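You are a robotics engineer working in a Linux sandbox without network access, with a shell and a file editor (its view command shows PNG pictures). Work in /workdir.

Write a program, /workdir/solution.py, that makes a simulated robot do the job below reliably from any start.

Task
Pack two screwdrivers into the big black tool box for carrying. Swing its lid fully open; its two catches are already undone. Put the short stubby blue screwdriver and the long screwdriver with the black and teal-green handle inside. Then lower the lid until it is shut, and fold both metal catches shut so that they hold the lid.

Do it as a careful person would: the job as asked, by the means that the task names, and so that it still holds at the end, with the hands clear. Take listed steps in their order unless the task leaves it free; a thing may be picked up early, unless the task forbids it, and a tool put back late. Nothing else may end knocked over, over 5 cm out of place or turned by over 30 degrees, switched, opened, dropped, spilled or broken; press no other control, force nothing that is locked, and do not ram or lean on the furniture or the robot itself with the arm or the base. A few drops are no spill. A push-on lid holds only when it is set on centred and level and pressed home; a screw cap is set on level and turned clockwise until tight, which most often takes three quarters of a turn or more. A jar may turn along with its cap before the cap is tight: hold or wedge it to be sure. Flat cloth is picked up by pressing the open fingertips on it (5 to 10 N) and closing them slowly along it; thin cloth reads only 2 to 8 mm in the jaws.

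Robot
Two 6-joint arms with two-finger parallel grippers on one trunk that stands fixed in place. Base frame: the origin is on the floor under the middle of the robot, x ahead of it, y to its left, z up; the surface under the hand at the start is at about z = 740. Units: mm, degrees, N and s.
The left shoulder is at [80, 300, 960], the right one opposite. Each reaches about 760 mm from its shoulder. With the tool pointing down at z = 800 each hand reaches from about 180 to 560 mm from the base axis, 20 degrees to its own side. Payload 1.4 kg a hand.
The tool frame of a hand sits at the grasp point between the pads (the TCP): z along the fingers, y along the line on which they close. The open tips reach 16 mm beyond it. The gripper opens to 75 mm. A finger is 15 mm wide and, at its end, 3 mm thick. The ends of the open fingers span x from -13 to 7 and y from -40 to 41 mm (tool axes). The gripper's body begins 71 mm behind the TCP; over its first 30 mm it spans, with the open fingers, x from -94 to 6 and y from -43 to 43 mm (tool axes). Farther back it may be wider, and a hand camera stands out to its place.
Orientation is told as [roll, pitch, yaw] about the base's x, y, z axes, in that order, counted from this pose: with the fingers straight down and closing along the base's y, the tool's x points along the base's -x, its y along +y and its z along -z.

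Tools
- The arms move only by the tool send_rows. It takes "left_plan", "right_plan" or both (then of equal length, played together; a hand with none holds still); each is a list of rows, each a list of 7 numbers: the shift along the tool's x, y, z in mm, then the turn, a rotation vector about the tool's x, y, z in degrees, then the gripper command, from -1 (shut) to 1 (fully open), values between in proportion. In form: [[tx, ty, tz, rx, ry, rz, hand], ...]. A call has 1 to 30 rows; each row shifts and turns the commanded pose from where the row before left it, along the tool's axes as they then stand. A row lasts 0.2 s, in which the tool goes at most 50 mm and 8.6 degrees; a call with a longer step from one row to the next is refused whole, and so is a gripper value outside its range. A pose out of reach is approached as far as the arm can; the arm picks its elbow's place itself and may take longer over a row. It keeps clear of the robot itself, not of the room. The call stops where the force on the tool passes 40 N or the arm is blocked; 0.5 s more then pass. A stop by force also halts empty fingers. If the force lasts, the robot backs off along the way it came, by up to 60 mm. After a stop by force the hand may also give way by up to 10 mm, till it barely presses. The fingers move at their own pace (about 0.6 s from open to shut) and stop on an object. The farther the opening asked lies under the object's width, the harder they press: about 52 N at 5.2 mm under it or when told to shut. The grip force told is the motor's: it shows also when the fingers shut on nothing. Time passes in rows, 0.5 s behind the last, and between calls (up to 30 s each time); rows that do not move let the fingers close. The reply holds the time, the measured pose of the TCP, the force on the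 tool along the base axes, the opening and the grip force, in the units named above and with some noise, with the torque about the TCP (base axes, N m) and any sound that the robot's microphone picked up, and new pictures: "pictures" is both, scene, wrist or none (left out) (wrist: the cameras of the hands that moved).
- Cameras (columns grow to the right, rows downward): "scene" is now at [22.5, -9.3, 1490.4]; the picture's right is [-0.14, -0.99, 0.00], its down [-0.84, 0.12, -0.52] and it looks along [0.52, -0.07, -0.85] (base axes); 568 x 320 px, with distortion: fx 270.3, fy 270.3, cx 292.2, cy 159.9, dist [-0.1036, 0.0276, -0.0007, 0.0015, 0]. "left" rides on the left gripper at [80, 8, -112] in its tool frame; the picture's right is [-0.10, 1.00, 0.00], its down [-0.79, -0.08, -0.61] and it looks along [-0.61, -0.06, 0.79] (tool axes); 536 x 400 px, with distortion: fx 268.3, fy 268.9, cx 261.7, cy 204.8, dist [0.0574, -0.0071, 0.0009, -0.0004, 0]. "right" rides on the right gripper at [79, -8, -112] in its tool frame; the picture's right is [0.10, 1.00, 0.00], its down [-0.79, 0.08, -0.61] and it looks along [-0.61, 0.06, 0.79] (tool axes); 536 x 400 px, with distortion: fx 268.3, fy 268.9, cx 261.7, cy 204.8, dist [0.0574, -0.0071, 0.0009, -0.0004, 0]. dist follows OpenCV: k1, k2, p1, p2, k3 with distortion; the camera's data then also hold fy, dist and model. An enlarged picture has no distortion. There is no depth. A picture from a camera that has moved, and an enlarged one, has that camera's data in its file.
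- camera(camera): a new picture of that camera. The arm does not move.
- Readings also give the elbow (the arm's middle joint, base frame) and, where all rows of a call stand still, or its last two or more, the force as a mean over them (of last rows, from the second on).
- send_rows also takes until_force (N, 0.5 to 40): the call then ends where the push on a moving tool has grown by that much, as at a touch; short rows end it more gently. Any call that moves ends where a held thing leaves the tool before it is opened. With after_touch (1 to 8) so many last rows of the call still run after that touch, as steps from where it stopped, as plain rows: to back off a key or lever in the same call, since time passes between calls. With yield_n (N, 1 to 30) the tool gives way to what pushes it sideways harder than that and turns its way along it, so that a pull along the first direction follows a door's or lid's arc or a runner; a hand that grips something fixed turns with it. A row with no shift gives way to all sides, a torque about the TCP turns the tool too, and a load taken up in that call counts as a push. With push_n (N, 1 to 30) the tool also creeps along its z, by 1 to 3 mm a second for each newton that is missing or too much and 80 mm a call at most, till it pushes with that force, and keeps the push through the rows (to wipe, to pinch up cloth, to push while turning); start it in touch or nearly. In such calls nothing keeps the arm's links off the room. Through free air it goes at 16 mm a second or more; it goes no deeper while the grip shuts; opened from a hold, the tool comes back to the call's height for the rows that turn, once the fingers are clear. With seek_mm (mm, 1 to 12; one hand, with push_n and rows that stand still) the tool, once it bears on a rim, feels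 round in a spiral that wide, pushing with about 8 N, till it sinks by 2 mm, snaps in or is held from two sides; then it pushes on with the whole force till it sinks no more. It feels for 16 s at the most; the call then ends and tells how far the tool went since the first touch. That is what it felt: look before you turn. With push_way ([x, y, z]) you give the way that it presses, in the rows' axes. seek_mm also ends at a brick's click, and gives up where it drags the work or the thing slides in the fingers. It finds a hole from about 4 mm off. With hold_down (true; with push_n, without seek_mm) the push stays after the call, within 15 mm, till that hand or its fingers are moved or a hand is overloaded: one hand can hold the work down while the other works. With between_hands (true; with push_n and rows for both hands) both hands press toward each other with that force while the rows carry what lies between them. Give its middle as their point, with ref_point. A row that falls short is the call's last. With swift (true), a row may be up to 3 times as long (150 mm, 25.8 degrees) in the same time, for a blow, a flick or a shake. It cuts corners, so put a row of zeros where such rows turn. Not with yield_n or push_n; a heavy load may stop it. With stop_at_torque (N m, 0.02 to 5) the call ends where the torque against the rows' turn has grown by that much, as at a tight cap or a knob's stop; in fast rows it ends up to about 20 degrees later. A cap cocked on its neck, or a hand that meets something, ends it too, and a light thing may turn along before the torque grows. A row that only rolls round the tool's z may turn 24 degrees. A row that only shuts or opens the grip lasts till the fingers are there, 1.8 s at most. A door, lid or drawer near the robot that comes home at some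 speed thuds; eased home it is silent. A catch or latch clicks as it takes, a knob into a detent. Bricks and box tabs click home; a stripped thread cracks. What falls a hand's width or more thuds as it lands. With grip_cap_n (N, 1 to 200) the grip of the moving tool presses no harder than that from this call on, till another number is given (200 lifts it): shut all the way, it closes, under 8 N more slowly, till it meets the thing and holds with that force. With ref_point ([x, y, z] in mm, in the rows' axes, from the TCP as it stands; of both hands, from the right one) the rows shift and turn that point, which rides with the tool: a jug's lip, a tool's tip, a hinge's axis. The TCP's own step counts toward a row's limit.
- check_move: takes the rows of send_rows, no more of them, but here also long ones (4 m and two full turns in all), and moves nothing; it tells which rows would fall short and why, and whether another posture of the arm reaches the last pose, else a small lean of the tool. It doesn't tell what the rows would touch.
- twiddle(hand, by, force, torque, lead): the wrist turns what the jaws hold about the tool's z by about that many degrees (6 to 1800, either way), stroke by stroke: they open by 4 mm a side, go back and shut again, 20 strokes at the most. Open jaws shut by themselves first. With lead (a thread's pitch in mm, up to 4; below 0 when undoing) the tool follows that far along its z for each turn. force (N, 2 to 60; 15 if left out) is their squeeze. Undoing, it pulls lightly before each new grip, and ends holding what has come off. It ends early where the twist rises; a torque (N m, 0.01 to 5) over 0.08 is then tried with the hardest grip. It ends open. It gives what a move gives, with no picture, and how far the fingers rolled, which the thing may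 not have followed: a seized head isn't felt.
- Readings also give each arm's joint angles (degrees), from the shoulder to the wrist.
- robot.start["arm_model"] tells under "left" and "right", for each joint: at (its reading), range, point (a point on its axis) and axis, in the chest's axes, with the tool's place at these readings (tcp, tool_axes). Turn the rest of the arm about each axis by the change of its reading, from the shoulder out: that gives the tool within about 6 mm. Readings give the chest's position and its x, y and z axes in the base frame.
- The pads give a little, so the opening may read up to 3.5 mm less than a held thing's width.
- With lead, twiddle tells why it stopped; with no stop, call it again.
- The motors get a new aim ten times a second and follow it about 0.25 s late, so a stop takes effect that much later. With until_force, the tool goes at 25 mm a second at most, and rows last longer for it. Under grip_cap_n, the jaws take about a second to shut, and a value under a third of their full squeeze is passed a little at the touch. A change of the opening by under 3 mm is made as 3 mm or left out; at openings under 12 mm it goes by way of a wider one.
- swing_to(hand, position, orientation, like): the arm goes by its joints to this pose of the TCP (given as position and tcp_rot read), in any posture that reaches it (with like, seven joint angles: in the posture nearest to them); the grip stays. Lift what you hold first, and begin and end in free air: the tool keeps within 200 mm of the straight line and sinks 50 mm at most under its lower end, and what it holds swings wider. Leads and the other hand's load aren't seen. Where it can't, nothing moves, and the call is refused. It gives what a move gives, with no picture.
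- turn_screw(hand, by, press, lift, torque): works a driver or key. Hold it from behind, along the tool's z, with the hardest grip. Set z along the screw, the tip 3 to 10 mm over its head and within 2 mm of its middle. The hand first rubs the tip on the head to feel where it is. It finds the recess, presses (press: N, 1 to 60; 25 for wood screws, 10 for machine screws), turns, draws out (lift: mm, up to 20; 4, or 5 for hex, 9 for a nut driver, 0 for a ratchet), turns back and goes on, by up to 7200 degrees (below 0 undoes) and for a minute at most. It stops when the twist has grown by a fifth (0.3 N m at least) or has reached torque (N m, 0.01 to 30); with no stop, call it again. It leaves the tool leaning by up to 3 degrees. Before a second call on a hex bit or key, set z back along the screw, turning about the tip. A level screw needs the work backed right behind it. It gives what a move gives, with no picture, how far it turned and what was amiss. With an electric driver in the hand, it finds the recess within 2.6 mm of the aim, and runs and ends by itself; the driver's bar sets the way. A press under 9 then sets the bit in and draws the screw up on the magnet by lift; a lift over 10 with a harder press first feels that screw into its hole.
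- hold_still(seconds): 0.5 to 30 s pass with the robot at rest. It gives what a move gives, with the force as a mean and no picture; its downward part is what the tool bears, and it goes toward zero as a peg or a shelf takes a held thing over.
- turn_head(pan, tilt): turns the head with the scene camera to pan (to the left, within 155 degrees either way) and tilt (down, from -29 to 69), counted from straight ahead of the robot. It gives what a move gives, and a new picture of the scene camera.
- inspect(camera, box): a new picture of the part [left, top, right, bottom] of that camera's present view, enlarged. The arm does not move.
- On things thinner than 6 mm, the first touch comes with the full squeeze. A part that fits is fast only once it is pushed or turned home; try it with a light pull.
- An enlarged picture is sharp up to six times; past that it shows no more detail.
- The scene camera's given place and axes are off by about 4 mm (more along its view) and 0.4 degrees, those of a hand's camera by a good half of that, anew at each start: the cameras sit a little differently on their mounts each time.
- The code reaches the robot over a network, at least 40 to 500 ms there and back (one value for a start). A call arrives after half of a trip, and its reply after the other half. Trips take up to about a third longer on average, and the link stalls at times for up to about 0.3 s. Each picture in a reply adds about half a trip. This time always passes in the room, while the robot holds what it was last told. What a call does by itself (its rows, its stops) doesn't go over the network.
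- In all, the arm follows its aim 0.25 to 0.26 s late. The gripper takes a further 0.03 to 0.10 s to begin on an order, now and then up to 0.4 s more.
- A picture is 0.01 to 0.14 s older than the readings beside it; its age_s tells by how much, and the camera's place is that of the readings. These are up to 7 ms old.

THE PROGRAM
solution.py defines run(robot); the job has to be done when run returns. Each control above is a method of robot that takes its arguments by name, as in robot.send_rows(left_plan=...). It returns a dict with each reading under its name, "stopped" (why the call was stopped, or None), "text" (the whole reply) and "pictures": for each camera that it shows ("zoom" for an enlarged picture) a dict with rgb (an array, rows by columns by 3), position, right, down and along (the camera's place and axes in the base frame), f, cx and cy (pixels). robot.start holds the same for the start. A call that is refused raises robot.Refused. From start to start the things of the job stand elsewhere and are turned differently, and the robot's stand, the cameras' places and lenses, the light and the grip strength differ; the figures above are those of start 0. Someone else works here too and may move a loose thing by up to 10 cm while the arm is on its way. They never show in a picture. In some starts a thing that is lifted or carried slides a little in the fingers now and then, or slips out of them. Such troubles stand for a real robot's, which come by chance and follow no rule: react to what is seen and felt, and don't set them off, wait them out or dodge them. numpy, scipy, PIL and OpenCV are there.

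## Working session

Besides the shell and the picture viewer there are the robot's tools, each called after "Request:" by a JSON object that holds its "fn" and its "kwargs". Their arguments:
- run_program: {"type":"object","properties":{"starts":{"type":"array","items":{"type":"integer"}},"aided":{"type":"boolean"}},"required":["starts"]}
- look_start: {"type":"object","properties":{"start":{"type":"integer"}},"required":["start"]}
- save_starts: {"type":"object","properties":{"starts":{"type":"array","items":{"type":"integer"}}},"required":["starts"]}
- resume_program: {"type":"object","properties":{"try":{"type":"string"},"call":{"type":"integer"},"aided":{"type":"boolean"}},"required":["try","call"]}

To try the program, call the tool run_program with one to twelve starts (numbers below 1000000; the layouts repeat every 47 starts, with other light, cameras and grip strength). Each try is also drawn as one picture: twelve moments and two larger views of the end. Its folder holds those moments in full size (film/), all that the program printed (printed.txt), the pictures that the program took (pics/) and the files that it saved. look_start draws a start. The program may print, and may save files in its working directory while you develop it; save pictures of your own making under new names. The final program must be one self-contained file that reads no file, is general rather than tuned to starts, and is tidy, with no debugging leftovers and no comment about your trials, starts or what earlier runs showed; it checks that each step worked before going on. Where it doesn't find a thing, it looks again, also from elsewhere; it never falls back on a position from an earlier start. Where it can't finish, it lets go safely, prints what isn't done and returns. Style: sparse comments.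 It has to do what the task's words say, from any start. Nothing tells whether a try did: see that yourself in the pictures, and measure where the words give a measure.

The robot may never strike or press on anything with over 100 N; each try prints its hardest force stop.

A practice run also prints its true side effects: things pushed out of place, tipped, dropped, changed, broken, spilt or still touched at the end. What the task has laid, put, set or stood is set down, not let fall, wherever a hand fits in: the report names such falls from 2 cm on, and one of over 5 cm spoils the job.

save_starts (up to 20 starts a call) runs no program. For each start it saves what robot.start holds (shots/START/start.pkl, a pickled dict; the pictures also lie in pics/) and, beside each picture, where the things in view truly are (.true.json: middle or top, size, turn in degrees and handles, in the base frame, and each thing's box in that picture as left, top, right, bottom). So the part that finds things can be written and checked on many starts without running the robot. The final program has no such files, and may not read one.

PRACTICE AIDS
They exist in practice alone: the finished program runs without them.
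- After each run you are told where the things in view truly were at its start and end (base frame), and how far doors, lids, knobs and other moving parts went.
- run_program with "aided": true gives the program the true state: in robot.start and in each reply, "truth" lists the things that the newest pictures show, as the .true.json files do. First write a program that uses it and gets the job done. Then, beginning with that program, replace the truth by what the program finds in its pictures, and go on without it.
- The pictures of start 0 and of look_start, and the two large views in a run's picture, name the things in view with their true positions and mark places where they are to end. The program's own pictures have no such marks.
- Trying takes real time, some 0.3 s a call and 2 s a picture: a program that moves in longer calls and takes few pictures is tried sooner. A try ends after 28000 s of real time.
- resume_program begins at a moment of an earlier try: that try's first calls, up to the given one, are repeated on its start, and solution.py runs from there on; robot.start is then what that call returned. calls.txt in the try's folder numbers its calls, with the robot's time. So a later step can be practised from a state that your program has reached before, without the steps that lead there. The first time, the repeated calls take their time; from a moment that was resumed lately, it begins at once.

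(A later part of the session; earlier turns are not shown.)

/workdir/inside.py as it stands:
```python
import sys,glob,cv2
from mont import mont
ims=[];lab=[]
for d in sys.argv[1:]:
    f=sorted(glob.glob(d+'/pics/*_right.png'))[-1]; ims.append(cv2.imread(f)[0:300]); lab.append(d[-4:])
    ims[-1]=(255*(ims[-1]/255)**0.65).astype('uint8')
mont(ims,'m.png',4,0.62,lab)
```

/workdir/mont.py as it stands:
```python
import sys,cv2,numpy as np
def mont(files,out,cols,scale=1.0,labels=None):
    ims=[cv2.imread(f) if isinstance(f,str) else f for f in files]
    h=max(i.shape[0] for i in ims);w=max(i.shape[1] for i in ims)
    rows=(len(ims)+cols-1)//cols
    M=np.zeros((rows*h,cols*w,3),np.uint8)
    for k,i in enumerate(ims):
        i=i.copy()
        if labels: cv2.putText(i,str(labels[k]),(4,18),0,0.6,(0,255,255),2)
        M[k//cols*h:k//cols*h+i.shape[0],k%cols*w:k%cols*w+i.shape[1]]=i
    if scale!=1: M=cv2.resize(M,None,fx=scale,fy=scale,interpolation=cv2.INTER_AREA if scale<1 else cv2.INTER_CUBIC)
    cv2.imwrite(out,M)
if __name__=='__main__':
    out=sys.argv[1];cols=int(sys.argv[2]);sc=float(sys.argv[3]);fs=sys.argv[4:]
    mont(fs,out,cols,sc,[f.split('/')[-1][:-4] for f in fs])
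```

```bash
cd /workdir; wc -l src/*; cat src/f_job.py
```

```text
   65 src/a_base.py
  257 src/b_model.py
  179 src/c_arm.py
  224 src/d_plan.py
  349 src/e_eyes.py
  506 src/f_job.py
 1580 total


# ---------------------------------------------------------------- the job

NO_LOAD = np.zeros((0, 4))


class Job:
    BAR_AIMS = (0, 14, -14, 26, -26)
    CATCH_AIMS = [(0, 0), (-14, 4), (14, 4), (0, -8), (0, 10), (-24, -4), (24, -4)]
    SQUEEZES = [(95, 0), (125, -8), (145, 8)]  # the command's lead, the place along the box

    def __init__(self, robot):
        self.robot = robot
        self.left, self.right = Arm(robot, "left"), Arm(robot, "right")
        self.eyes = Eyes(robot, (self.left, self.right))
        self.box = self.wall = None
        self.touched_at, self.drift = None, np.zeros(3)
        self.grip, self.bar_misses, self.bar_offsets, self.hinge_found = None, 0, {}, False
        self.drivers, self.held, self.astray = {}, None, set()
        self.felt, self.put_misses = np.zeros(3), 0
        self.catches, self.catch_misses, self.fold_drop = [Box.CATCH_OPEN] * 2, 0, 0.0

    @property
    def front_arm(self):
        return self.left if self.box.side > 0 else self.right

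    @property
    def back_arm(self):
        return self.right if self.box.side > 0 else self.left

    # ------------------------------------------------------------ looking and getting about

    def survey(self):
        if self.wall is None:
            bound = self.eyes.right_bound(self.right)
            self.wall = Block("wall", np.zeros(3), np.eye(3), [230, -1000, 0], [1300, bound, 1130])
            log('bound', bound)  # DEV
        self.box = self.eyes.find_box()
        for kind in Stubby, Long:
            self.locate(kind)

    def note_box(self, box):
        """Takes the box's new place, and sums up how far the robot itself has shifted it."""
        if self.touched_at is not None:
            self.drift = self.drift + box.origin - self.touched_at
            gap = min(gaps(arm.kin.balls(arm.q, arm.shape()), box.blocks(self.catches)) for arm in self.eyes.arms)
            self.touched_at = box.origin if gap < 12 else None
        self.box = box
        return box

    def look_at_box(self, *lids):
        seen = self.eyes.follow_box(self.box, lids or (0.0, Box.OPEN))
        if not seen:
            self.eyes.turn_head()
            seen = self.eyes.follow_box(self.box, (0.0, 35.0, 70.0, Box.OPEN))
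        if not seen:
            self.withdraw()
            raise Trouble("the box cannot be made out")
        return self.note_box(seen)

    def confirm_box(self, planned):
        box = self.look_at_box(planned.lid)
        if norm(box.origin - planned.origin) > 18 or abs(box.yaw - planned.yaw) > 5 or abs(box.lid - planned.lid) > 9:
            raise Trouble("the box has been moved")
        return box

    def look_for(self, kind, spot):
        lookout = Lookout(self.right.kin, spot, self.box.blocks(self.catches) + [self.wall])
        log('lookout', spot, lookout.cost, lookout.values)  # DEV
        if lookout.cost < 40:
            with suppress(Trouble):
                self.travel(self.right, *lookout.pose(spot))
                return self.eyes.sight_driver(self.right, kind, self.box, self.drivers.get(kind))
        return None

    def locate(self, kind):
        """Finds a screwdriver with the head's camera, or else with the hand's from a row of places."""
        last = self.drivers.get(kind)
        driver = self.eyes.find_driver(kind, self.box, last)
        if not driver:
            self.withdraw()
            driver = self.eyes.find_driver(kind, self.look_at_box(), last)
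        spots = [last.origin] if last else []
        spots += [self.box.at([along, 0, 20]) for along in (-110, 40) if self.box.lid > 90]
        spots += [self.box.origin + [x, y, 15] for y in (-190, -320) for x in (-60, -220, 80)]
        for spot in spots:
            driver = driver or self.look_for(kind, spot)
        if not driver:
            raise Trouble(f"the {kind.NAME} is nowhere to be seen")
        log('located', kind.NAME, drivererr(driver))  # DEV
        self.drivers[kind] = driver
        self.astray.discard(kind)
        return driver

    def travel(self, arm, p, R):
        other = self.left if arm is self.right else self.right
        balls = other.kin.balls(other.q, other.shape())[:-6]
        hand = Block("hand", np.zeros(3), np.eye(3), (balls[:, :3] - balls[:, 3:]).min(0),
                     (balls[:, :3] + balls[:, 3:]).max(0))
        arm.travel(p, R, self.box.blocks(self.catches) + [self.wall, slab(60), hand])
        arm.settle(p, R)

    def park(self, arm):
        p, R = Rest(arm.kin, self.box, self.wall).pose(arm.kin)
        if norm(p - arm.p) > 30:
            self.travel(arm, p, R)

    def withdraw(self):
        for arm in self.left, self.right:
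            self.park(arm)

    # ------------------------------------------------------------ lid

    def take_bar(self, farthest):
        arm, planned = self.back_arm, self.box
        self.empty_hand()
        self.park(self.front_arm)
        self.grip = grip = BarGrip(arm.kin, farthest, [self.wall])
        log('grip', grip.cost, grip.values, grip.widest(planned))  # DEV
        arm.set_opening(grip.widest(planned), grip_cap_n=200)
        _, R, hover = grip.pose(planned, planned.lid)
        aim = self.bar_offsets.get(planned.lid > 50, 0.0) + self.BAR_AIMS[self.bar_misses % len(self.BAR_AIMS)]
        aside = aim * planned.side * R[:, 1]
        self.travel(arm, hover + aside, R)
        box = self.confirm_box(planned)
        p, R, hover = grip.pose(box, box.lid)
        self.eyes.wrist(arm)  # DEV
        self.touched_at = box.origin
        arm.line(p + aside + 0.5 * (hover - p), R)
        arm.line(p + aside, R, 6)
        arm.settle(p + aside, R, 6, 1)
        arm.set_opening(0, grip_cap_n=12)
        self.bar_misses = 0 if self.holds_bar() else self.bar_misses + 1
        if self.bar_misses:
            self.leave_bar()
            raise Trouble("the hand missed the lid's bar")

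    def holds_bar(self):
        return 9 < self.back_arm.width < 22

    def leave_bar(self):
        arm = self.back_arm
        arm.relax()
        p, R, hover = self.grip.pose(self.box, self.box.lid)
        if self.holds_bar():
            self.bar_offsets[self.box.lid > 50] = np.clip(self.box.side * R[:, 1] @ (arm.p - p), -25, 25)
            log('bar offsets', self.bar_offsets, arm.p - p)  # DEV
        arm.set_opening(self.grip.OPENING - 8, grip_cap_n=200)
        arm.line(arm.p + 1.2 * (hover - p))

    def sweep(self, goal):
        """Leads the held bar along its arc, a little beyond the goal and slowly at the end."""
        arm, box = self.back_arm, self.box
        offset = arm.p - self.grip.pose(box, box.lid)[0]
        log('offset', offset)  # DEV
        way, span = np.sign(goal - box.lid), abs(goal - box.lid)
        angles = goal + way * np.r_[np.arange(-span, -14, 1.2), np.arange(-min(span, 14), 4, 0.6 if goal else 0.3)]
        poses = [(p + offset, R) for p, R, _ in (self.grip.pose(box, lid) for lid in angles)]
        forces = [box.lifting_force(lid) for lid in angles]
        reached, self.touched_at = 0, box.origin
        if not self.hinge_found and box.lid < 4:
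            reached = 18
            self.try_hinge(poses[:reached], forces[:reached])
        for _ in range(3):
            with suppress(Trouble):
                if self.holds_bar():
                    arm.glide(poses[reached:], forces=forces[reached:])
                    reached = -1
                    break
            reached = int(np.argmin([norm(p - arm.p) for p, _ in poses]))
        self.box = box.with_lid(np.clip(angles[reached], 0, box.OPEN))

    def try_hinge(self, poses, forces):
        """Lifts the lid a little. If it does not come, its hinge is on the other side."""
        arm, box = self.back_arm, self.box
        with suppress(Trouble):
            arm.glide(poses, forces=forces)
        self.hinge_found = arm.p[2] > poses[0][0][2] + 11
        log('hinge', arm.p[2] - poses[0][0][2])  # DEV
        if self.holds_bar() and not self.hinge_found:
            with suppress(Trouble):
                arm.glide(poses[::-1])
            self.leave_bar()
            self.box, self.bar_offsets = Box(box.x, box.y, box.yaw, -box.side), {}
            self.withdraw()
            raise Trouble("the lid does not lift this way")

    def swing_lid(self, goal):
        if abs(self.look_at_box().lid - goal) < 4:
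            return
        self.take_bar(self.box)
        for _ in range(3):
            self.sweep(goal)
            seen = self.box.lid > 50 and self.holds_bar() and self.eyes.follow_box(self.box, (self.box.lid,))
            if not seen or abs(self.note_box(seen).lid - goal) < 4:
                break
        self.leave_bar()
        if abs(self.look_at_box().lid - goal) > 4:
            raise Trouble(f"the lid stands at {self.box.lid:.0f} degrees")

    def open_lid(self):
        for kind in self.drivers:
            self.make_room(kind)
        self.swing_lid(Box.OPEN)

    def slide_box(self, shift):
        """Draws the shut box by its bar along the table."""
        self.take_bar(max(self.box, self.box.shifted(shift), key=lambda box: box.x))
        arm, steps = self.back_arm, np.linspace(0, 1, 2 + int(norm(shift) / 5))
        try:
            arm.set_opening(0, grip_cap_n=200)
            arm.glide([(arm.p + t * shift, arm.R) for t in steps], forces=[5.5 * unit(shift) - UP] * len(steps))
            self.box = self.box.shifted(shift)
        finally:
            self.leave_bar()
        self.park(arm)
        self.look_at_box(0.0)

    # ------------------------------------------------------------ screwdrivers

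    def around(self, box, kind):
        """What stands in the way of handling this screwdriver."""
        return box.blocks() + [self.wall] + [d.block(8) for other, d in self.drivers.items() if other is not kind]

    def picks(self, driver, box):
        blocks = self.around(box, type(driver))
        picks = [Pick(self.right.kin, driver, tilt, grasp, blocks) for tilt in Pick.TILTS for grasp in driver.GRASPS]
        return sorted(picks, key=lambda pick: pick.cost)

    def plan_put(self, driver, p, R):
        box = self.box.shifted(self.felt)
        return Put(self.right.kin, box, type(driver), driver.hold(p, R), self.around(box, type(driver)))

    def plan_transfer(self, driver):
        best, least = None, np.inf
        for pick in self.picks(driver, self.box):
            if pick.cost + 2 < least:
                cost = pick.cost + self.plan_put(driver, *pick.pose(driver)[:2]).cost
                best, least = (pick, cost) if cost < least else (best, least)
        return best

    def make_room(self, kind):
        """Lays a screwdriver a little aside if the open lid would bar the way to it."""
        self.empty_hand()
        driver = self.locate(kind) if kind in self.astray else self.drivers[kind]
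        opened = self.box.with_lid(Box.OPEN)
        cramped = self.picks(driver, opened)[0].cost
        if self.box.holds(driver.origin) or cramped < Pick.CRAMPED:
            return
        self.withdraw()
        table = self.eyes.map_table(driver.origin[:2] - 200, driver.origin[:2] + 260)
        table.forget(driver.beads(), 12)
        shifts = [np.array([x, y, 0.0]) for x in range(-90, 31, 30) for y in range(-90, 91, 15)]
        free = [shift for shift in shifts if table.is_bare(driver.shifted(shift).footprint(), 6)]
        costs = [self.picks(driver.shifted(shift), opened)[0].cost + 0.05 * norm(shift) for shift in free]
        log('room', cramped, len(free), min(costs + [1e3]), free[int(np.argmin(costs))] if free else None)  # DEV
        if not free or min(costs) > 0.7 * cramped:
            return
        self.swing_lid(0.0)
        self.take(kind, lambda driver: self.picks(driver, self.box)[0])
        self.lay_aside(free[int(np.argmin(costs))])
        self.park(self.right)
        self.locate(kind)

    def take(self, kind, choose):
        """Picks a screwdriver off the table. Keeps its pose as the jaws shut, with the hand's."""
        arm, driver = self.right, self.drivers[kind]
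        pick = choose(driver)
        log('pick', kind.NAME, pick.cost, pick.tilt, pick.grasp, pick.values)  # DEV
        if pick.cost > Pick.HOPELESS:
            self.astray.add(kind)
            raise Trouble(f"the hand cannot get at the {kind.NAME}")
        self.park(self.left)
        arm.set_opening(Pick.OPENING, grip_cap_n=200)
        _, R, hover = pick.pose(driver)
        self.travel(arm, hover, R)
        seen = self.eyes.sight_driver(arm, kind, self.box, driver)
        log('sighted', drivererr(seen))  # DEV
        if not seen:
            self.astray.add(kind)
            raise Trouble(f"the {kind.NAME} is not where it was")
        self.drivers[kind] = seen
        if norm((seen.origin - driver.origin)[:2]) > 28 or seen.axes[:, 0] @ driver.axes[:, 0] < 0.97:
            raise Trouble(f"the {kind.NAME} has been moved")
        p, R, hover = pick.pose(seen)
        near = p + 0.4 * (hover - p)
        arm.line(near, R)
        arm.settle(near, R, 3)
        self.astray.add(kind)
        arm.line(p - 4 * UP, R, 5)
        arm.relax()
        arm.set_opening(0)
        log('grasp miss', arm.p - p)  # DEV
        self.held = seen, arm.p, arm.R
        arm.load = kind.balls(arm.R.T @ (seen.origin - arm.p), arm.R.T @ seen.axes) + [0, 0, 0, 6]
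        if not self.holding():
            arm.set_opening(Pick.OPENING)
        arm.line(hover + 10 * UP, R)
        self.eyes.wrist(arm)  # DEV
        self.check_hold(kind)

    def holding(self):
        if self.right.opening > 0 or not 20 < self.right.width < 42:
            self.held, self.right.load = None, NO_LOAD
        return self.held is not None

    def check_hold(self, kind):
        if not self.holding():
            raise Trouble(f"the {kind.NAME} is not in the hand")

    def set_down(self, driver, low, near, high):
        """Lowers the held screwdriver to the pose that it has as driver, and lets go."""
        arm, kind, (p, R) = self.right, type(driver), low
        arm.line(*near)
        arm.line(p - 10 * UP, R, 5)
        log('put miss', arm.p - p)  # DEV
        self.check_hold(kind)
        if arm.p[2] > p[2] + np.clip(6 * self.put_misses, 16, 36):
            self.put_misses += 1
            self.felt = np.clip(self.felt + self.feel_box(), -30, 30)
            log('felt', self.felt)  # DEV
            arm.line(*high)
            raise Trouble(f"the {kind.NAME} does not get down to the ground")
        arm.relax()
        arm.set_opening(Put.OPENING)
        self.drivers[kind], self.held, arm.load, self.put_misses = driver, None, NO_LOAD, 0
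        arm.line(*high)

    def feel_box(self):
        """The least shift of the box that explains why the right hand gets no lower."""
        arm, blocks = self.right, self.box.shifted(self.felt).blocks()
        balls = arm.kin.balls(arm.q, arm.shape()) - [0, 0, 6, 0]

        def cost(x, y):
            return (gaps(balls - np.c_[x, y, 0 * x, 0 * x][:, None], blocks) + 5) ** 2 + 0.01 * (x ** 2 + y ** 2)

        shift, least = search(cost, (-25, 25), (-25, 25), samples=400, rounds=4)
        return np.r_[shift, 0] * (least < 60)

    def lay_aside(self, shift):
        driver, p, R = self.held
        low, near, high = ((p + shift + rise * unit(UP - R[:, 2]), R) for rise in (0, 35, 70))
        self.travel(self.right, *high)
        self.set_down(driver.shifted(shift), low, near, high)

    def empty_hand(self):
        if self.holding():
            self.lay_aside(np.zeros(3))

    def pack(self, kind):
        if self.look_at_box().lid < 90 or not self.holding():
            self.make_room(kind)
            if self.box.holds(self.drivers[kind].origin):
                return
            self.swing_lid(Box.OPEN)
            self.take(kind, self.plan_transfer)
        planned = self.look_at_box(Box.OPEN)
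        put = self.plan_put(*self.held)
        log('put', put.cost, put.values)  # DEV
        self.travel(self.right, *put.way(planned.shifted(self.felt), [1])[0])
        self.check_hold(kind)
        self.touched_at = self.confirm_box(planned).origin
        self.eyes.wrist(self.right)  # DEV
        box = self.box.shifted(self.felt)
        laid = put.laid(box)
        self.set_down(kind(*laid), *put.way(box, (0, 0.25, 1)))
        seen = self.look_for(kind, laid[0]) or self.eyes.find_driver(kind, box, None)
        log('packed', drivererr(seen), box.local(laid[0]), seen and box.local(seen.origin))  # DEV
        if seen and not box.holds(seen.origin):
            raise Trouble(f"the {kind.NAME} is not in the box")
        self.astray.discard(kind)

    # ------------------------------------------------------------ catches

    def plan_pinch(self, box, k):
        catches = [4.0 if i == k else angle for i, angle in enumerate(self.catches)]
        return Pinch(self.front_arm.kin, box, k, box.blocks(catches) + [self.wall, slab(45)])

    def draw_near(self, k):
        """Slides the box toward the robot as far as it takes to bring a catch within reach."""
        box, costs = self.box, {0: self.plan_pinch(self.box, k).cost}
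        bearable = Pinch.EASY if self.catch_misses > 1 else Pinch.STRAINED
        if costs[0] < bearable:
            return
        self.withdraw()
        end = box.at([-box.HALF_LENGTH, 0, 0])[:2]
        table = self.eyes.map_table(end - 160, end + [30, 160])
        for pull in range(20, 121, 20):
            strip = box.at([[-box.HALF_LENGTH - pull, across, 0] for across in range(-90, 91, 15)])
            if pull > 40 and not table.is_bare(np.c_[strip, np.full(len(strip), 8)], 0):
                break
            costs[pull] = self.plan_pinch(box.shifted(-pull * box.along), k).cost
            if costs[pull] < bearable / 2:
                break
        log('pulls', costs)  # DEV
        if min(costs, key=costs.get):
            self.slide_box(-min(costs, key=costs.get) * box.along)

    def fold_catch(self, k):
        clicks = self.front_arm.clicks
        try:
            if self.catches[k]:
                self.press_catch(k, clicks)
        finally:
            if self.front_arm.clicks > clicks:
                self.catches[k] = 0.0
        if self.catches[k]:
            self.catch_misses += 1
            self.withdraw()
            raise Trouble("the catch does not click")

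    def press_catch(self, k, clicks):
        arm, other = self.front_arm, self.back_arm
        self.look_at_box(0.0)
        self.draw_near(k)
        planned, pinch = self.box, self.plan_pinch(self.box, k)
        brace = Brace(other.kin, planned, k, planned.blocks(self.catches) + [self.wall, slab(45)])
        log('pinch', k, pinch.cost, pinch.values, brace.cost, brace.values)  # DEV
        R, (_, facing, behind) = pinch.axes(planned), brace.pose(planned)
        for hand, pose in (other, (behind, facing)), (arm, (pinch.fold(planned)[0], R)):
            hand.set_opening(0, grip_cap_n=200)
            self.travel(hand, *pose)
        box = self.confirm_box(planned)
        self.eyes.wrist(arm)  # DEV
        self.touched_at = box.origin
        other.line(brace.pose(box)[0] + 4 * box.front, facing, 6)
        box = box.shifted(box.axes[:, :2] @ self.CATCH_AIMS[self.catch_misses % len(self.CATCH_AIMS)])
        way = [arm.p] + [point - self.fold_drop * UP for point in pinch.fold(box)]
        arm.glide([(a + t * (b - a), R) for a, b in zip(way, way[1:]) for t in (0.33, 0.67, 1)])
        for lead, place in self.SQUEEZES:
            if arm.clicks > clicks:
                break
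            shut = self.squeeze(pinch, box.shifted(place * box.along), lead)
            if not shut and self.catch_misses % 2 == 0:
                break  # the catch may not have been folded up
        other.line(behind, facing)

    def squeeze(self, pinch, box, lead):
        """Presses the catch against the bracing hand, one fingertip on the lid. Tells whether the jaws got shut."""
        arm, other = self.front_arm, self.back_arm
        p, R, hover = pinch.pose(box)
        arm.line(hover, R)
        arm.set_opening(pinch.OPENING)
        arm.settle(hover, R)
        arm.line(p - (22 + self.fold_drop / 2) * UP, R, 6)
        self.fold_drop = np.clip(p[2] - arm.p[2] - 4, 0, 16)
        self.eyes.wrist(arm)  # DEV
        on_lid, on_catch = pinch.tips(box, pinch.OPENING - 20)
        give = arm.kin.give(arm.q, on_lid, -0.6 * UP) + arm.kin.give(arm.q, on_catch, -box.front)
        force = min(lead / norm(arm.kin.forward(arm.q + give)[0] - arm.p), lead / 7)
        shares = force * np.array([0.25, 0.45, 0.65, 0.85] + [1] * 5 + [0.75, 0.5, 0.25, 0])
        openings = [pinch.OPENING - step for step in (0, 0, 4, 8, 11, 13)] + [pinch.SHUT] * 7
        counter = other.kin.give(other.q, Brace.TIP, box.front)
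        arm.send({arm: arm.pressing(give, shares, openings), other: other.pressing(counter, shares, [0] * 13)})
        log('squeeze', lead, self.fold_drop, force, arm.clicks)  # DEV
        shut = arm.width < pinch.SHUT + 16
        if not shut:
            arm.set_opening(pinch.OPENING)
        arm.line(hover, R)
        return shut

    def restore_box(self):
        self.withdraw()
        self.look_at_box(0.0)
        log('drift', self.drift)  # DEV
        if norm(self.drift) > 28:
            self.slide_box(-self.drift)
            if norm(self.drift) > 32:
                raise Trouble("the box is not back in its place")

    # ------------------------------------------------------------ all in all

    def persist(self, step, attempts=8):
        for _ in range(attempts):
            try:
                step()
                return True
            except (Trouble, self.robot.Refused) as trouble:
                print(f"Hitch: {trouble}.")
                log('TROUBLE', trouble)  # DEV
        return False

    def let_go(self):
        if self.box is not None:
            self.persist(self.empty_hand, 2)
            self.persist(self.withdraw, 2)


def run(robot):
    job = Job(robot)
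    steps = [("finding the box and the screwdrivers", job.survey),
             ("opening the lid", job.open_lid),
             ("packing the stubby screwdriver", lambda: job.pack(Stubby)),
             ("packing the long screwdriver", lambda: job.pack(Long)),
             ("shutting the lid", lambda: job.swing_lid(0.0)),
             ("folding the near catch", lambda: job.fold_catch(0)),
             ("folding the far catch", lambda: job.fold_catch(1)),
             ("leaving the box in its place", job.restore_box),
             ("drawing the hands back", job.withdraw)]
    for i, (_, step) in enumerate(steps):
        if not job.persist(step):
            job.let_go()
            print("Not done: " + "; ".join(name for name, _ in steps[i:]) + ".")
            return
    print("Both screwdrivers are in the box, its lid is shut and both catches have clicked.")
```

```bash
cd /workdir; python3 inside.py runs/055*; ls runs/055_start1022/pics | grep -v json | tr '\n' ' '; echo; sed -n 20,125p runs/055_start1022/calls.txt | tr '\n' ';'
```

```text
000_left.png 000_right.png 000_scene.png 001_right.png 002_scene.png 003_zoom.png 004_zoom.png 005_zoom.png 010_zoom.png 011_zoom.png 016_right.png 035_zoom.png 036_zoom.png 041_zoom.png 053_zoom.png 055_zoom.png 060_zoom.png 061_zoom.png 062_zoom.png 066_zoom.png 067_zoom.png 070_zoom.png 071_zoom.png 075_right.png 082_zoom.png 087_zoom.png 095_right.png 096_zoom.png 098_zoom.png 103_right.png 110_zoom.png 111_zoom.png 112_zoom.png 114_zoom.png 115_zoom.png 117_zoom.png 121_right.png 127_zoom.png 133_zoom.png 142_right.png 143_zoom.png 148_zoom.png 162_zoom.png 163_zoom.png 168_zoom.png 178_zoom.png 186_zoom.png 204_zoom.png 
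20 66.5 s send_rows;21 69.3 s send_rows;22 70.7 s send_rows;23 72.7 s send_rows;24 75.1 s send_rows;25 80.9 s send_rows;26 81.2 s inspect;27 85.8 s inspect;28 90.5 s send_rows;29 97.3 s send_rows;30 97.6 s inspect;31 100.0 s send_rows;32 102.0 s send_rows;33 107.0 s send_rows;34 111.8 s send_rows;35 118.7 s send_rows;36 125.5 s send_rows;37 132.1 s send_rows;38 132.4 s inspect;39 137.4 s send_rows;40 137.7 s inspect;41 140.0 s send_rows;42 142.4 s send_rows;43 144.6 s send_rows;44 144.9 s inspect;45 146.6 s inspect;46 149.0 s inspect;47 158.4 s send_rows;48 162.2 s inspect;49 164.8 s inspect;50 174.7 s send_rows;51 178.5 s inspect;52 180.8 s inspect;53 190.0 s send_rows;54 195.4 s send_rows;55 195.8 s camera;56 198.7 s send_rows;57 201.1 s send_rows;58 202.5 s send_rows;59 204.7 s send_rows;60 206.9 s send_rows;61 207.2 s inspect;62 217.9 s send_rows;63 221.7 s send_rows;64 222.9 s send_rows;65 223.2 s inspect;66 226.9 s send_rows;67 229.7 s send_rows;68 230.9 s send_rows;69 232.7 s send_rows;70 236.3 s send_rows;71 240.8 s send_rows;72 241.2 s camera;73 242.6 s inspect;74 247.5 s inspect;75 269.9 s send_rows;76 277.2 s send_rows;77 280.8 s send_rows;78 281.1 s camera;79 283.8 s send_rows;80 286.0 s send_rows;81 287.2 s send_rows;82 289.4 s send_rows;83 291.9 s send_rows;84 292.2 s inspect;85 293.9 s inspect;86 294.5 s inspect;87 299.1 s send_rows;88 299.4 s inspect;89 301.2 s inspect;90 306.9 s inspect;91 334.6 s send_rows;92 338.0 s send_rows;93 338.3 s camera;94 341.4 s send_rows;95 343.6 s send_rows;96 345.0 s send_rows;97 347.0 s send_rows;98 349.3 s send_rows;99 349.6 s inspect;100 361.0 s send_rows;101 364.6 s send_rows;102 365.8 s send_rows;103 367.0 s send_rows;104 367.3 s inspect;105 371.6 s send_rows;106 374.4 s send_rows;107 375.6 s send_rows;108 377.4 s send_rows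;109 381.0 s send_rows;110 384.0 s send_rows;111 385.2 s send_rows;112 385.5 s camera;113 387.0 s inspect;114 392.3 s send_rows;115 399.9 s send_rows;116 401.9 s send_rows;117 402.2 s inspect;118 405.0 s send_rows;119 407.0 s send_rows;120 410.8 s send_rows;121 417.8 s send_rows;122 424.6 s send_rows;123 431.4 s send_rows;124 438.2 s send_rows;125 442.4 s send_rows;
```

View /workdir/m.png

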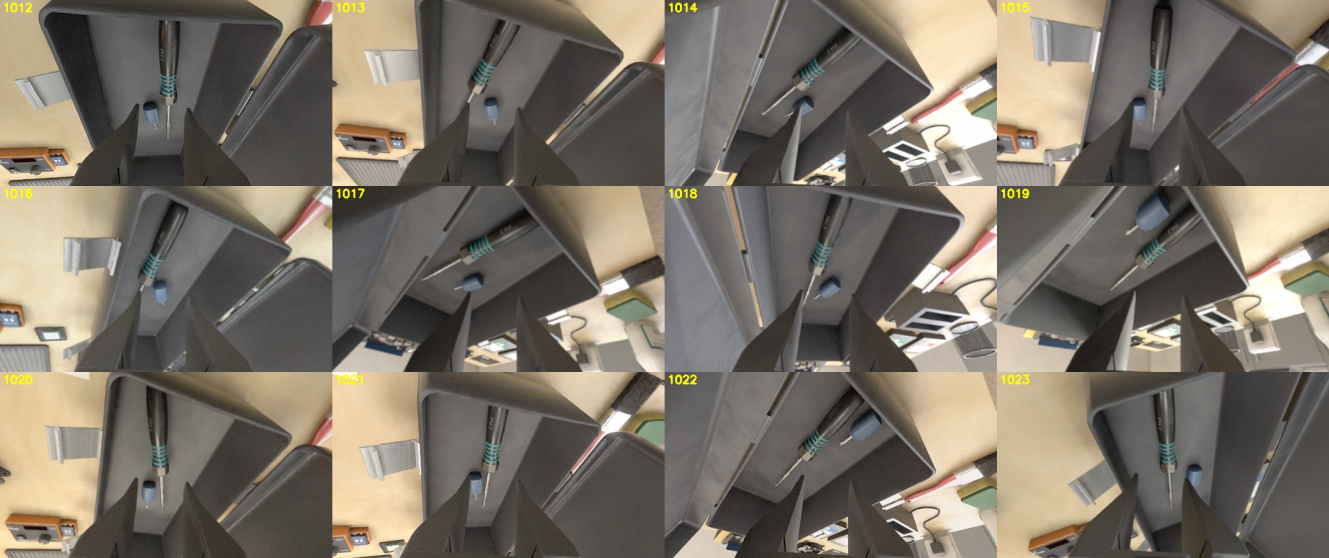

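View /workdir/runs/055_start1022/film.png

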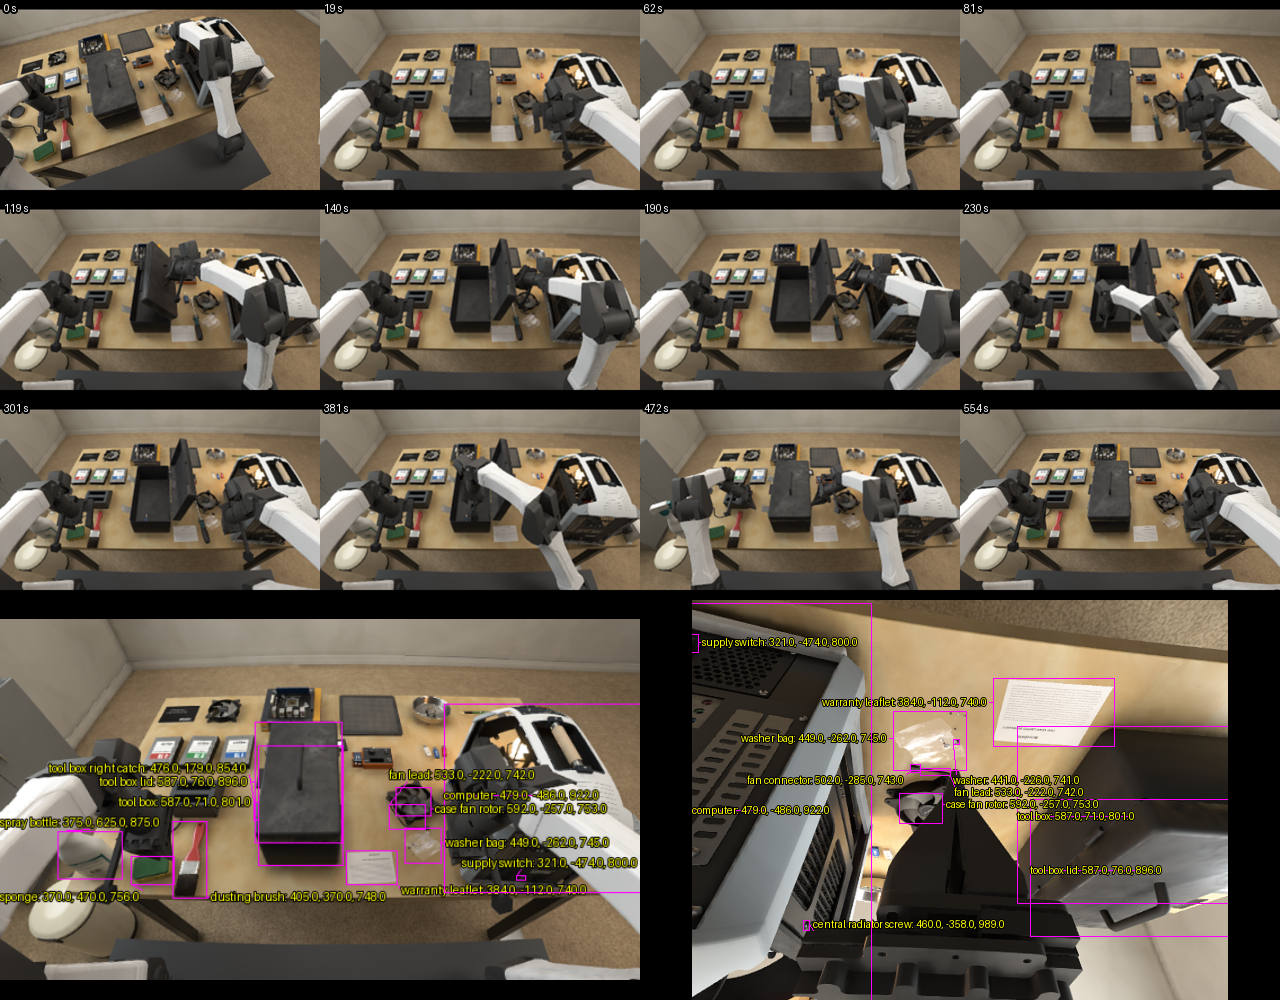

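```bash
cd /workdir; cat src/c_arm.py; cat mk.sh; cat lg.sh hi.sh sm.sh
```

```text
# ---------------------------------------------------------------- motion

LEVER = np.radians([550, 550, 400, 280, 220, 130])


def joint_line(a, b, step):
    return np.linspace(a, b, 2 + int(norm((b - a) * LEVER) / step))


def find_path(kin, start, goal, free):
    """A path through joint space from two trees grown toward each other, then shortened."""
    def clear(a, b):
        return free(joint_line(a, b, 12)).all()

    if clear(start, goal):
        return [start, goal]
    rng = np.random.default_rng(0)
    trees = [[[start]], [[goal]]]

    def grow(tree, toward, most):
        branch = min(tree, key=lambda path: norm((path[-1] - toward) * LEVER))
        line = joint_line(branch[-1], toward, 12)[1:]
        good = np.append(free(line[:most]), False).argmin()
        if good:
            tree.append(branch + [line[good - 1]])
        return good, good == len(line)

    for k in range(1500):
        mine, other = trees[k % 2], trees[1 - k % 2]
        sample = start + rng.random() * (goal - start) + rng.normal(size=6) * [12, 25, 30, 30, 20, 30]
        if grow(mine, np.clip(sample, kin.low, kin.high), 12)[0] and grow(other, mine[-1][-1], None)[1]:
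            path = trees[0][-1] + trees[1][-1][::-1]
            break
    else:
        return None
    for _ in range(2):
        points = np.concatenate([joint_line(a, b, 40) for a, b in zip(path, path[1:])])
        path, i = [points[0]], 0
        while i < len(points) - 1:
            i = next((j for j in range(len(points) - 1, i + 1, -1) if clear(points[i], points[j])), i + 1)
            path.append(points[i])
        path = path[::-1]
    return path


class Arm:
    def __init__(self, robot, side):
        self.robot, self.side = robot, side
        self.kin = Kinematics(robot.start, side)
        self.opening, self.load, self.clicks = 75.0, np.zeros((0, 4)), 0
        self.read(robot.start)
        self.aim = self.p, self.R

    def read(self, reply):
        self.reply = reply
        self.p = np.array(reply[self.side + "_position"], float) - self.kin.DROOP
        self.R = Rotation.from_euler("xyz", reply[self.side + "_tcp_rot"], degrees=True).as_matrix() @ DOWN
        self.width = reply[self.side + "_grip_width"]
        self.q = self.kin.inverse(self.p, self.R)[0]

    def shape(self):
        return np.concatenate([hand_balls(self.width), self.load])

    def rows(self, poses, openings, step, spin):
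        """Rows that take the command through the poses, each with the pose that it leads to."""
        rows, (p, R), self.opening = [], self.aim, openings[-1]
        for (p1, R1), opening in zip(poses, openings):
            shift, twist = p1 - p, rotvec(R.T @ R1)
            n = max(1, int(np.ceil(max(norm(shift) / step, norm(twist) / spin))))
            for _ in range(n):
                row = [*map(float, R.T @ shift / n), *map(float, twist / n), float(opening / 37.5 - 1)]
                p, R = p + shift / n, R @ from_rotvec(twist / n)
                rows.append((row, (p, R)))
        return rows

    def send(self, plans, **options):
        """Sends arms their rows and notes where these leave the commands. Tells whether all of them ran."""
        count = max(map(len, plans.values()))
        tables = {arm.side + "_plan": [row for row, _ in rows] + [[0] * 6 + rows[-1][0][6:]] * (count - len(rows))
                  for arm, rows in plans.items()}
        reply = self.robot.send_rows(**tables, pictures="none", **options)
        self.clicks += "click" in reply["text"]
        short = "out of reach" in reply["text"]
        for arm, rows in plans.items():
            arm.read(reply)
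            arm.aim = (arm.p, arm.R) if reply["stopped"] or short else rows[-1][1]
            trace(arm, rows[-1][1])  # DEV
            if short:
                arm.anchor()
        return not (reply["stopped"] or short)

    def anchor(self):
        """Makes the robot's command the measured pose again."""
        position, orientation, like = (self.reply[self.side + name]
                                       for name in ("_position", "_tcp_rot", "_joint angles"))
        with suppress(self.robot.Refused):
            self.robot.swing_to(hand=self.side, position=position, orientation=orientation, like=like)

    def play(self, poses, step=30.0, spin=6.0, openings=None, **options):
        openings = openings or [self.opening] * len(poses)
        rows = self.rows(poses, openings, step, spin)
        return all(self.send({self: rows[i:i + 30]}, **options) for i in range(0, len(rows), 30))

    def set_opening(self, opening, **options):
        for _ in range(3):
            if self.play([self.aim] * 5, openings=[opening] * 5, **options):
                break

    def pressing(self, give, shares, openings):
        """Rows that press, from where the arm stands, with these shares of the joints' give."""
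        return self.rows([self.kin.command(self.q + share * give) for share in shares], openings, 49, 8.5)

    def relax(self):
        """Takes the command back to where the hand is, so that it stops pressing."""
        self.play([(self.p, self.R)], step=6)

    def follow(self, q, step, spin, forces=np.zeros(3)):
        """Goes through joint angles, each commanded a little beyond to make up for friction and load."""
        lead = self.kin.FRICTION * np.tanh((q - np.r_[[self.q], [self.q], q][:-2]) / 0.2)
        lead += self.kin.give(q, np.zeros(3), np.array(forces))
        poses = list(zip(*self.kin.command(q + lead)))
        for _ in range(4):
            if self.play(poses + poses[-1:], step, spin):
                return
            lost = "left the tool" in (self.reply["stopped"] or "")
            if lost and not self.opening:
                raise Trouble(f"the {self.side} hand lost its hold")
            if self.reply["stopped"] and not lost:
                break
            away = np.linalg.norm((q - self.q) * LEVER, axis=1)
            if away[-1] < 15:
                return
            passed = min(away.argmin() + 1, len(q) - 1)
            q, poses = q[passed:], poses[passed:]
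        raise Trouble(f"the {self.side} arm was stopped on its way")

    def glide(self, poses, **options):
        """Goes through the poses, about one a row."""
        self.follow(self.kin.inverse(*map(np.array, zip(*poses)))[0], 30.0, 6.0, **options)

    def line(self, p, R=None, step=12.0):
        twist = np.zeros(3) if R is None else rotvec(R @ self.R.T)
        n = 1 + int(max(norm(p - self.p) / step, norm(twist) / 4))
        self.glide([(self.p + (p - self.p) * t, from_rotvec(twist * t) @ self.R) for t in np.arange(1, n + 1) / n])

    def settle(self, p, R, within=4.0, tries=2):
        """Pushes the command on until the soft joints rest at the pose."""
        goal, friction = self.kin.inverse(p, R)[0], self.kin.FRICTION
        for _ in range(tries):
            if norm(p - self.p) < within and norm(rotvec(R @ self.R.T)) < within:
                break
            miss, lead = goal - self.q, self.kin.inverse(*self.aim)[0] - self.q
            way = np.sign(miss)
            lead = np.where(np.abs(miss) > 0.12, way * np.clip(lead * way, friction, 3 * friction), lead)
            self.play([self.kin.command(goal + lead)] * 2)

    def travel(self, p, R, blocks, margin=22.0):
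        goal, room = self.kin.inverse(p, R)
        if room < -2:
            raise Trouble(f"the {self.side} arm does not reach")
        start, shape = np.clip(self.q, self.kin.low + 0.5, self.kin.high - 0.5), self.shape()
        ends = np.array([start, goal])
        end_room = self.kin.room(ends) - 0.5
        end_gaps = [gaps(self.kin.balls(ends, shape), [block]) - 1 for block in blocks]

        def free(q):
            away = np.linalg.norm((q[:, None] - ends) * LEVER, axis=-1)
            balls = self.kin.balls(q, shape)
            good = self.kin.room(q) > np.minimum(6, (end_room + 0.02 * away).min(1))
            for block, end_gap in zip(blocks, end_gaps):
                good &= gaps(balls, [block]) > np.minimum(margin, (end_gap + 0.05 * away).min(1))
            return good

        path = find_path(self.kin, start, goal, free)
        if path is None:
            raise Trouble(f"no clear way for the {self.side} arm")
        q = np.concatenate([np.r_[joint_line(a, b, 30)[1:], [b]] for a, b in zip(path, path[1:])])
        self.follow(q, 40.0, 7.0)
#!/bin/bash
cd /workdir; cat src/[a-d]*.py devtrace.py src/e_eyes.py src/f_job.py "$@" > solution.py
#!/bin/bash
# compact view of a log
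cut -c1-${2:-210} $1/log.txt | sed 's/ 60.0 60.0//; s/\.0,/,/g; s/\.0\]/]/g; s/  */ /g'
#!/bin/bash
for d in "$@"; do echo "== $d"; grep -vE "^  [lr] t${X:+|$X}" $d/log.txt | sed 's/array//g; s/np.float64//g; s/\(\.[0-9]\)[0-9]*/\1/g; s/\.0\b//g; s/  */ /g; s/\[ /[/g; s/\. /  /g; s/  */ /g' | cut -c1-${W:-130}; done
#!/bin/bash
# one-line summary per run
for d in "$@"; do echo -n "${d#runs/} "; grep -E "^(TROUBLE|room|pulls|squeeze|grasp miss|put miss|drift|felt|put |pick |offset)|thud|stopped.*(force|block)" $d/log.txt | sed -E 's/^offset.*/o/; s/^pick \S+ \S+ ([0-9]+).*/pick\1/; s/^put ([0-9]+).*/put\1/; s/^grasp miss \[ *(\S+) +(\S+) +([-0-9]+).*/gz\3/; s/^put miss \[ *(\S+) +(\S+) +([-0-9]+).*/pz\3/; s/^squeeze ([0-9]+) .* ([0-9])$/s\1:\2/; s/^pulls.* ([0-9]+): [^:]*$/pull\1/; s/^  . t([0-9]+).*thud.*/THUD\1/; s/^  . t([0-9]+).*stopped.*/STOP\1/; s/^TROUBLE the (.*)/<\1>/; s/screwdriver //; s/\.[0-9 ] */ /g; s/ +/ /g' | tr '\n' ' '; echo; done
```

View /workdir/runs/054_start1003/film.png

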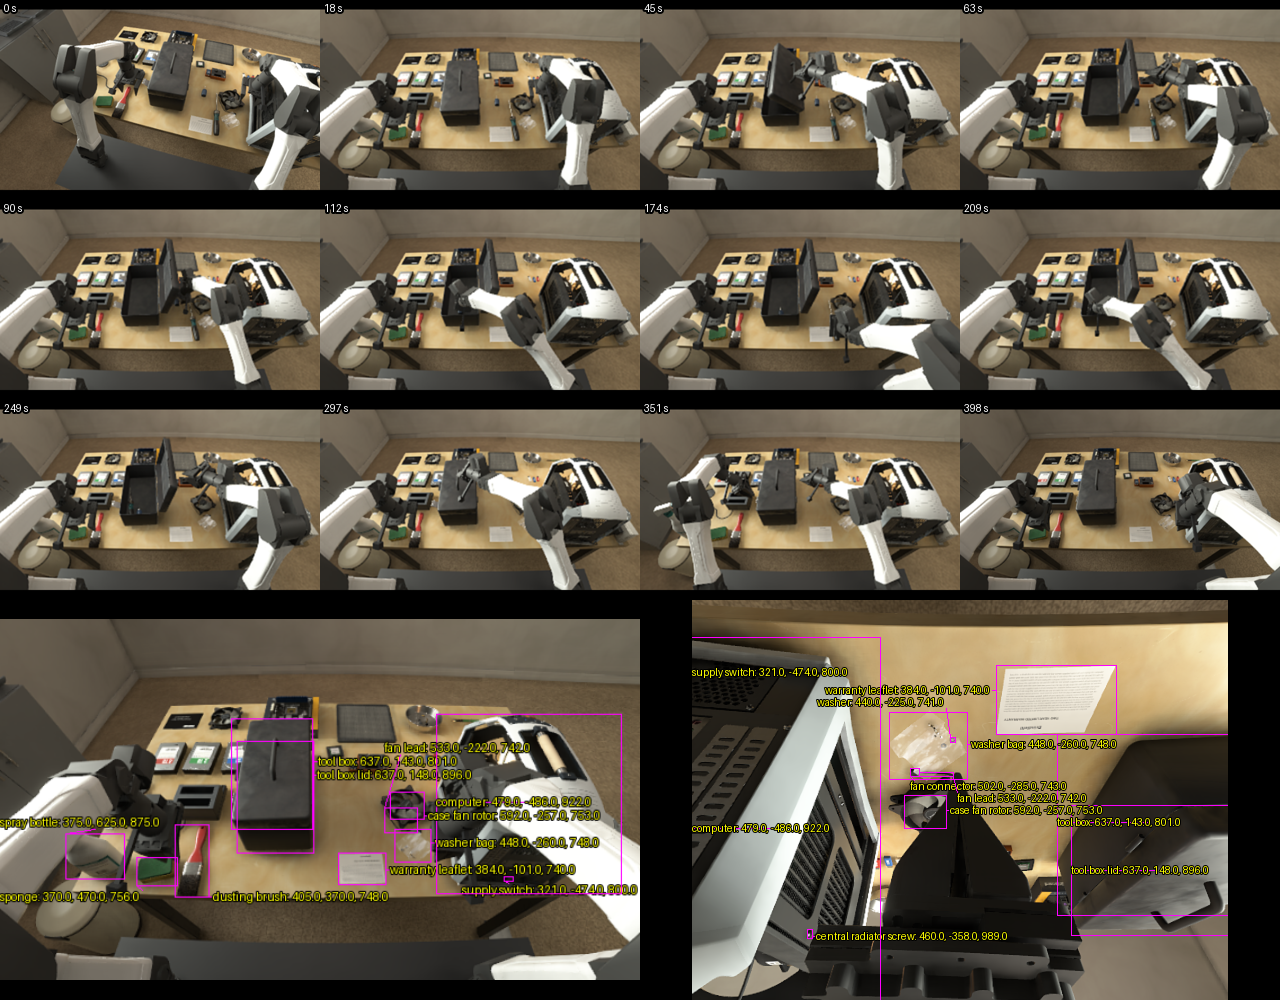

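```bash
cd /workdir; ./mk.sh; cat devtrace.py | head -60; sed -n 1,224p src/d_plan.py | grep -n "class BarGrip" 
```

```text
import pickle
np.set_printoptions(precision=1, suppress=True, linewidth=200)
LOG = open('log.txt', 'w', buffering=1); DATA = open('data.pkl', 'wb', buffering=0); SHOTS = open('shots.pkl', 'wb', buffering=0)
TRUTH = {}
def log(*a): print(*[round(float(x), 1) if isinstance(x, float) else x for x in a], file=LOG)
def tr(reply):
    TRUTH.update({t['name']: t for t in reply.get('truth', [])})
    return TRUTH
def trace(a, pose):
    r = a.reply; T = tr(r); s = ''
    if 'tool box' in T: s += f" box {T['tool box']['centre'][:2]} {T['tool box']['yaw']}"
    for n in ('tool box lid', 'tool box left catch', 'tool box right catch'):
        if n in T: s += f" {T[n]['now']}"
    for n in ('stubby screwdriver', 'screwdriver'):
        if n in T and a.side == 'right' and norm(T[n]['centre'] - a.p) < 150: s += f" {n[:4]}{np.round(T[n]['centre']).astype(int)}{T[n]['yaw']:.0f}/{T[n]['tilt']}"
    skip = ('left_', 'right_', 'chest', 'head', 'time', 'right joints', 'left joints', 'stops so')
    extra = [l for l in r['text'].split('\n') if not l.startswith(skip)]
    DATA.write(pickle.dumps((a.side, pose[0], pose[1], {k: v for k, v in r.items() if k not in ('pictures',)})))
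    log(f"  {a.side[0]} t{r['time_s']} p{np.round(a.p).astype(int)} lag{np.round(a.p-pose[0]).astype(int)} F{np.round(r[a.side+'_ft_force']).astype(int)} w{a.width}{s}", r['stopped'] or '', *extra)
def shot(what, reply, arms):
    SHOTS.write(pickle.dumps(dict(what=what, pics={k: {**p, 'rgb': cv2.imencode('.png', p['rgb'])[1]} for k, p in reply['pictures'].items()}, truth=dict(tr(reply)), q=[a.q for a in arms], width=[a.width for a in arms], p=[a.p for a in arms], R=[a.R for a in arms])))
def truebox(T):
    c = np.array(T['tool box']['centre']); a = np.array(T['tool box left catch']['pivot']); b = np.array(T['tool box right catch']['pivot'])
    d = (b - a) * np.sign((b - a)[0])
    return Box(c[0], c[1], np.degrees(np.arctan2(d[1], d[0])), 1 if (a + b)[1] / 2 > c[1] else -1, T['tool box lid']['now'])
def truedriver(T, kind):
    t = T['stubby screwdriver' if kind is Stubby else 'screwdriver']
    yaw = (t['yaw'] - 90 + 90) % 180 - 90
    return kind(np.array(t['centre']) - (16 if kind is Stubby else 70) * heading(yaw), turn(UP, yaw))

def boxerr(box):
    if 'tool box left catch' not in TRUTH: return ''
    t = truebox(TRUTH); return f"ERR {box.origin[:2] - t.origin[:2]} {box.yaw - t.yaw:.1f} {box.lid - t.lid:.1f}"
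def drivererr(d):
    if not d or 'stubby screwdriver' not in TRUTH: return d and f"{d.origin} {d.yaw:.0f}"
    t = truedriver(TRUTH, type(d)); return f"{d.origin} {d.yaw:.0f} ERR {d.origin - t.origin} {d.yaw - t.yaw:.1f}"
71:class BarGrip:
```

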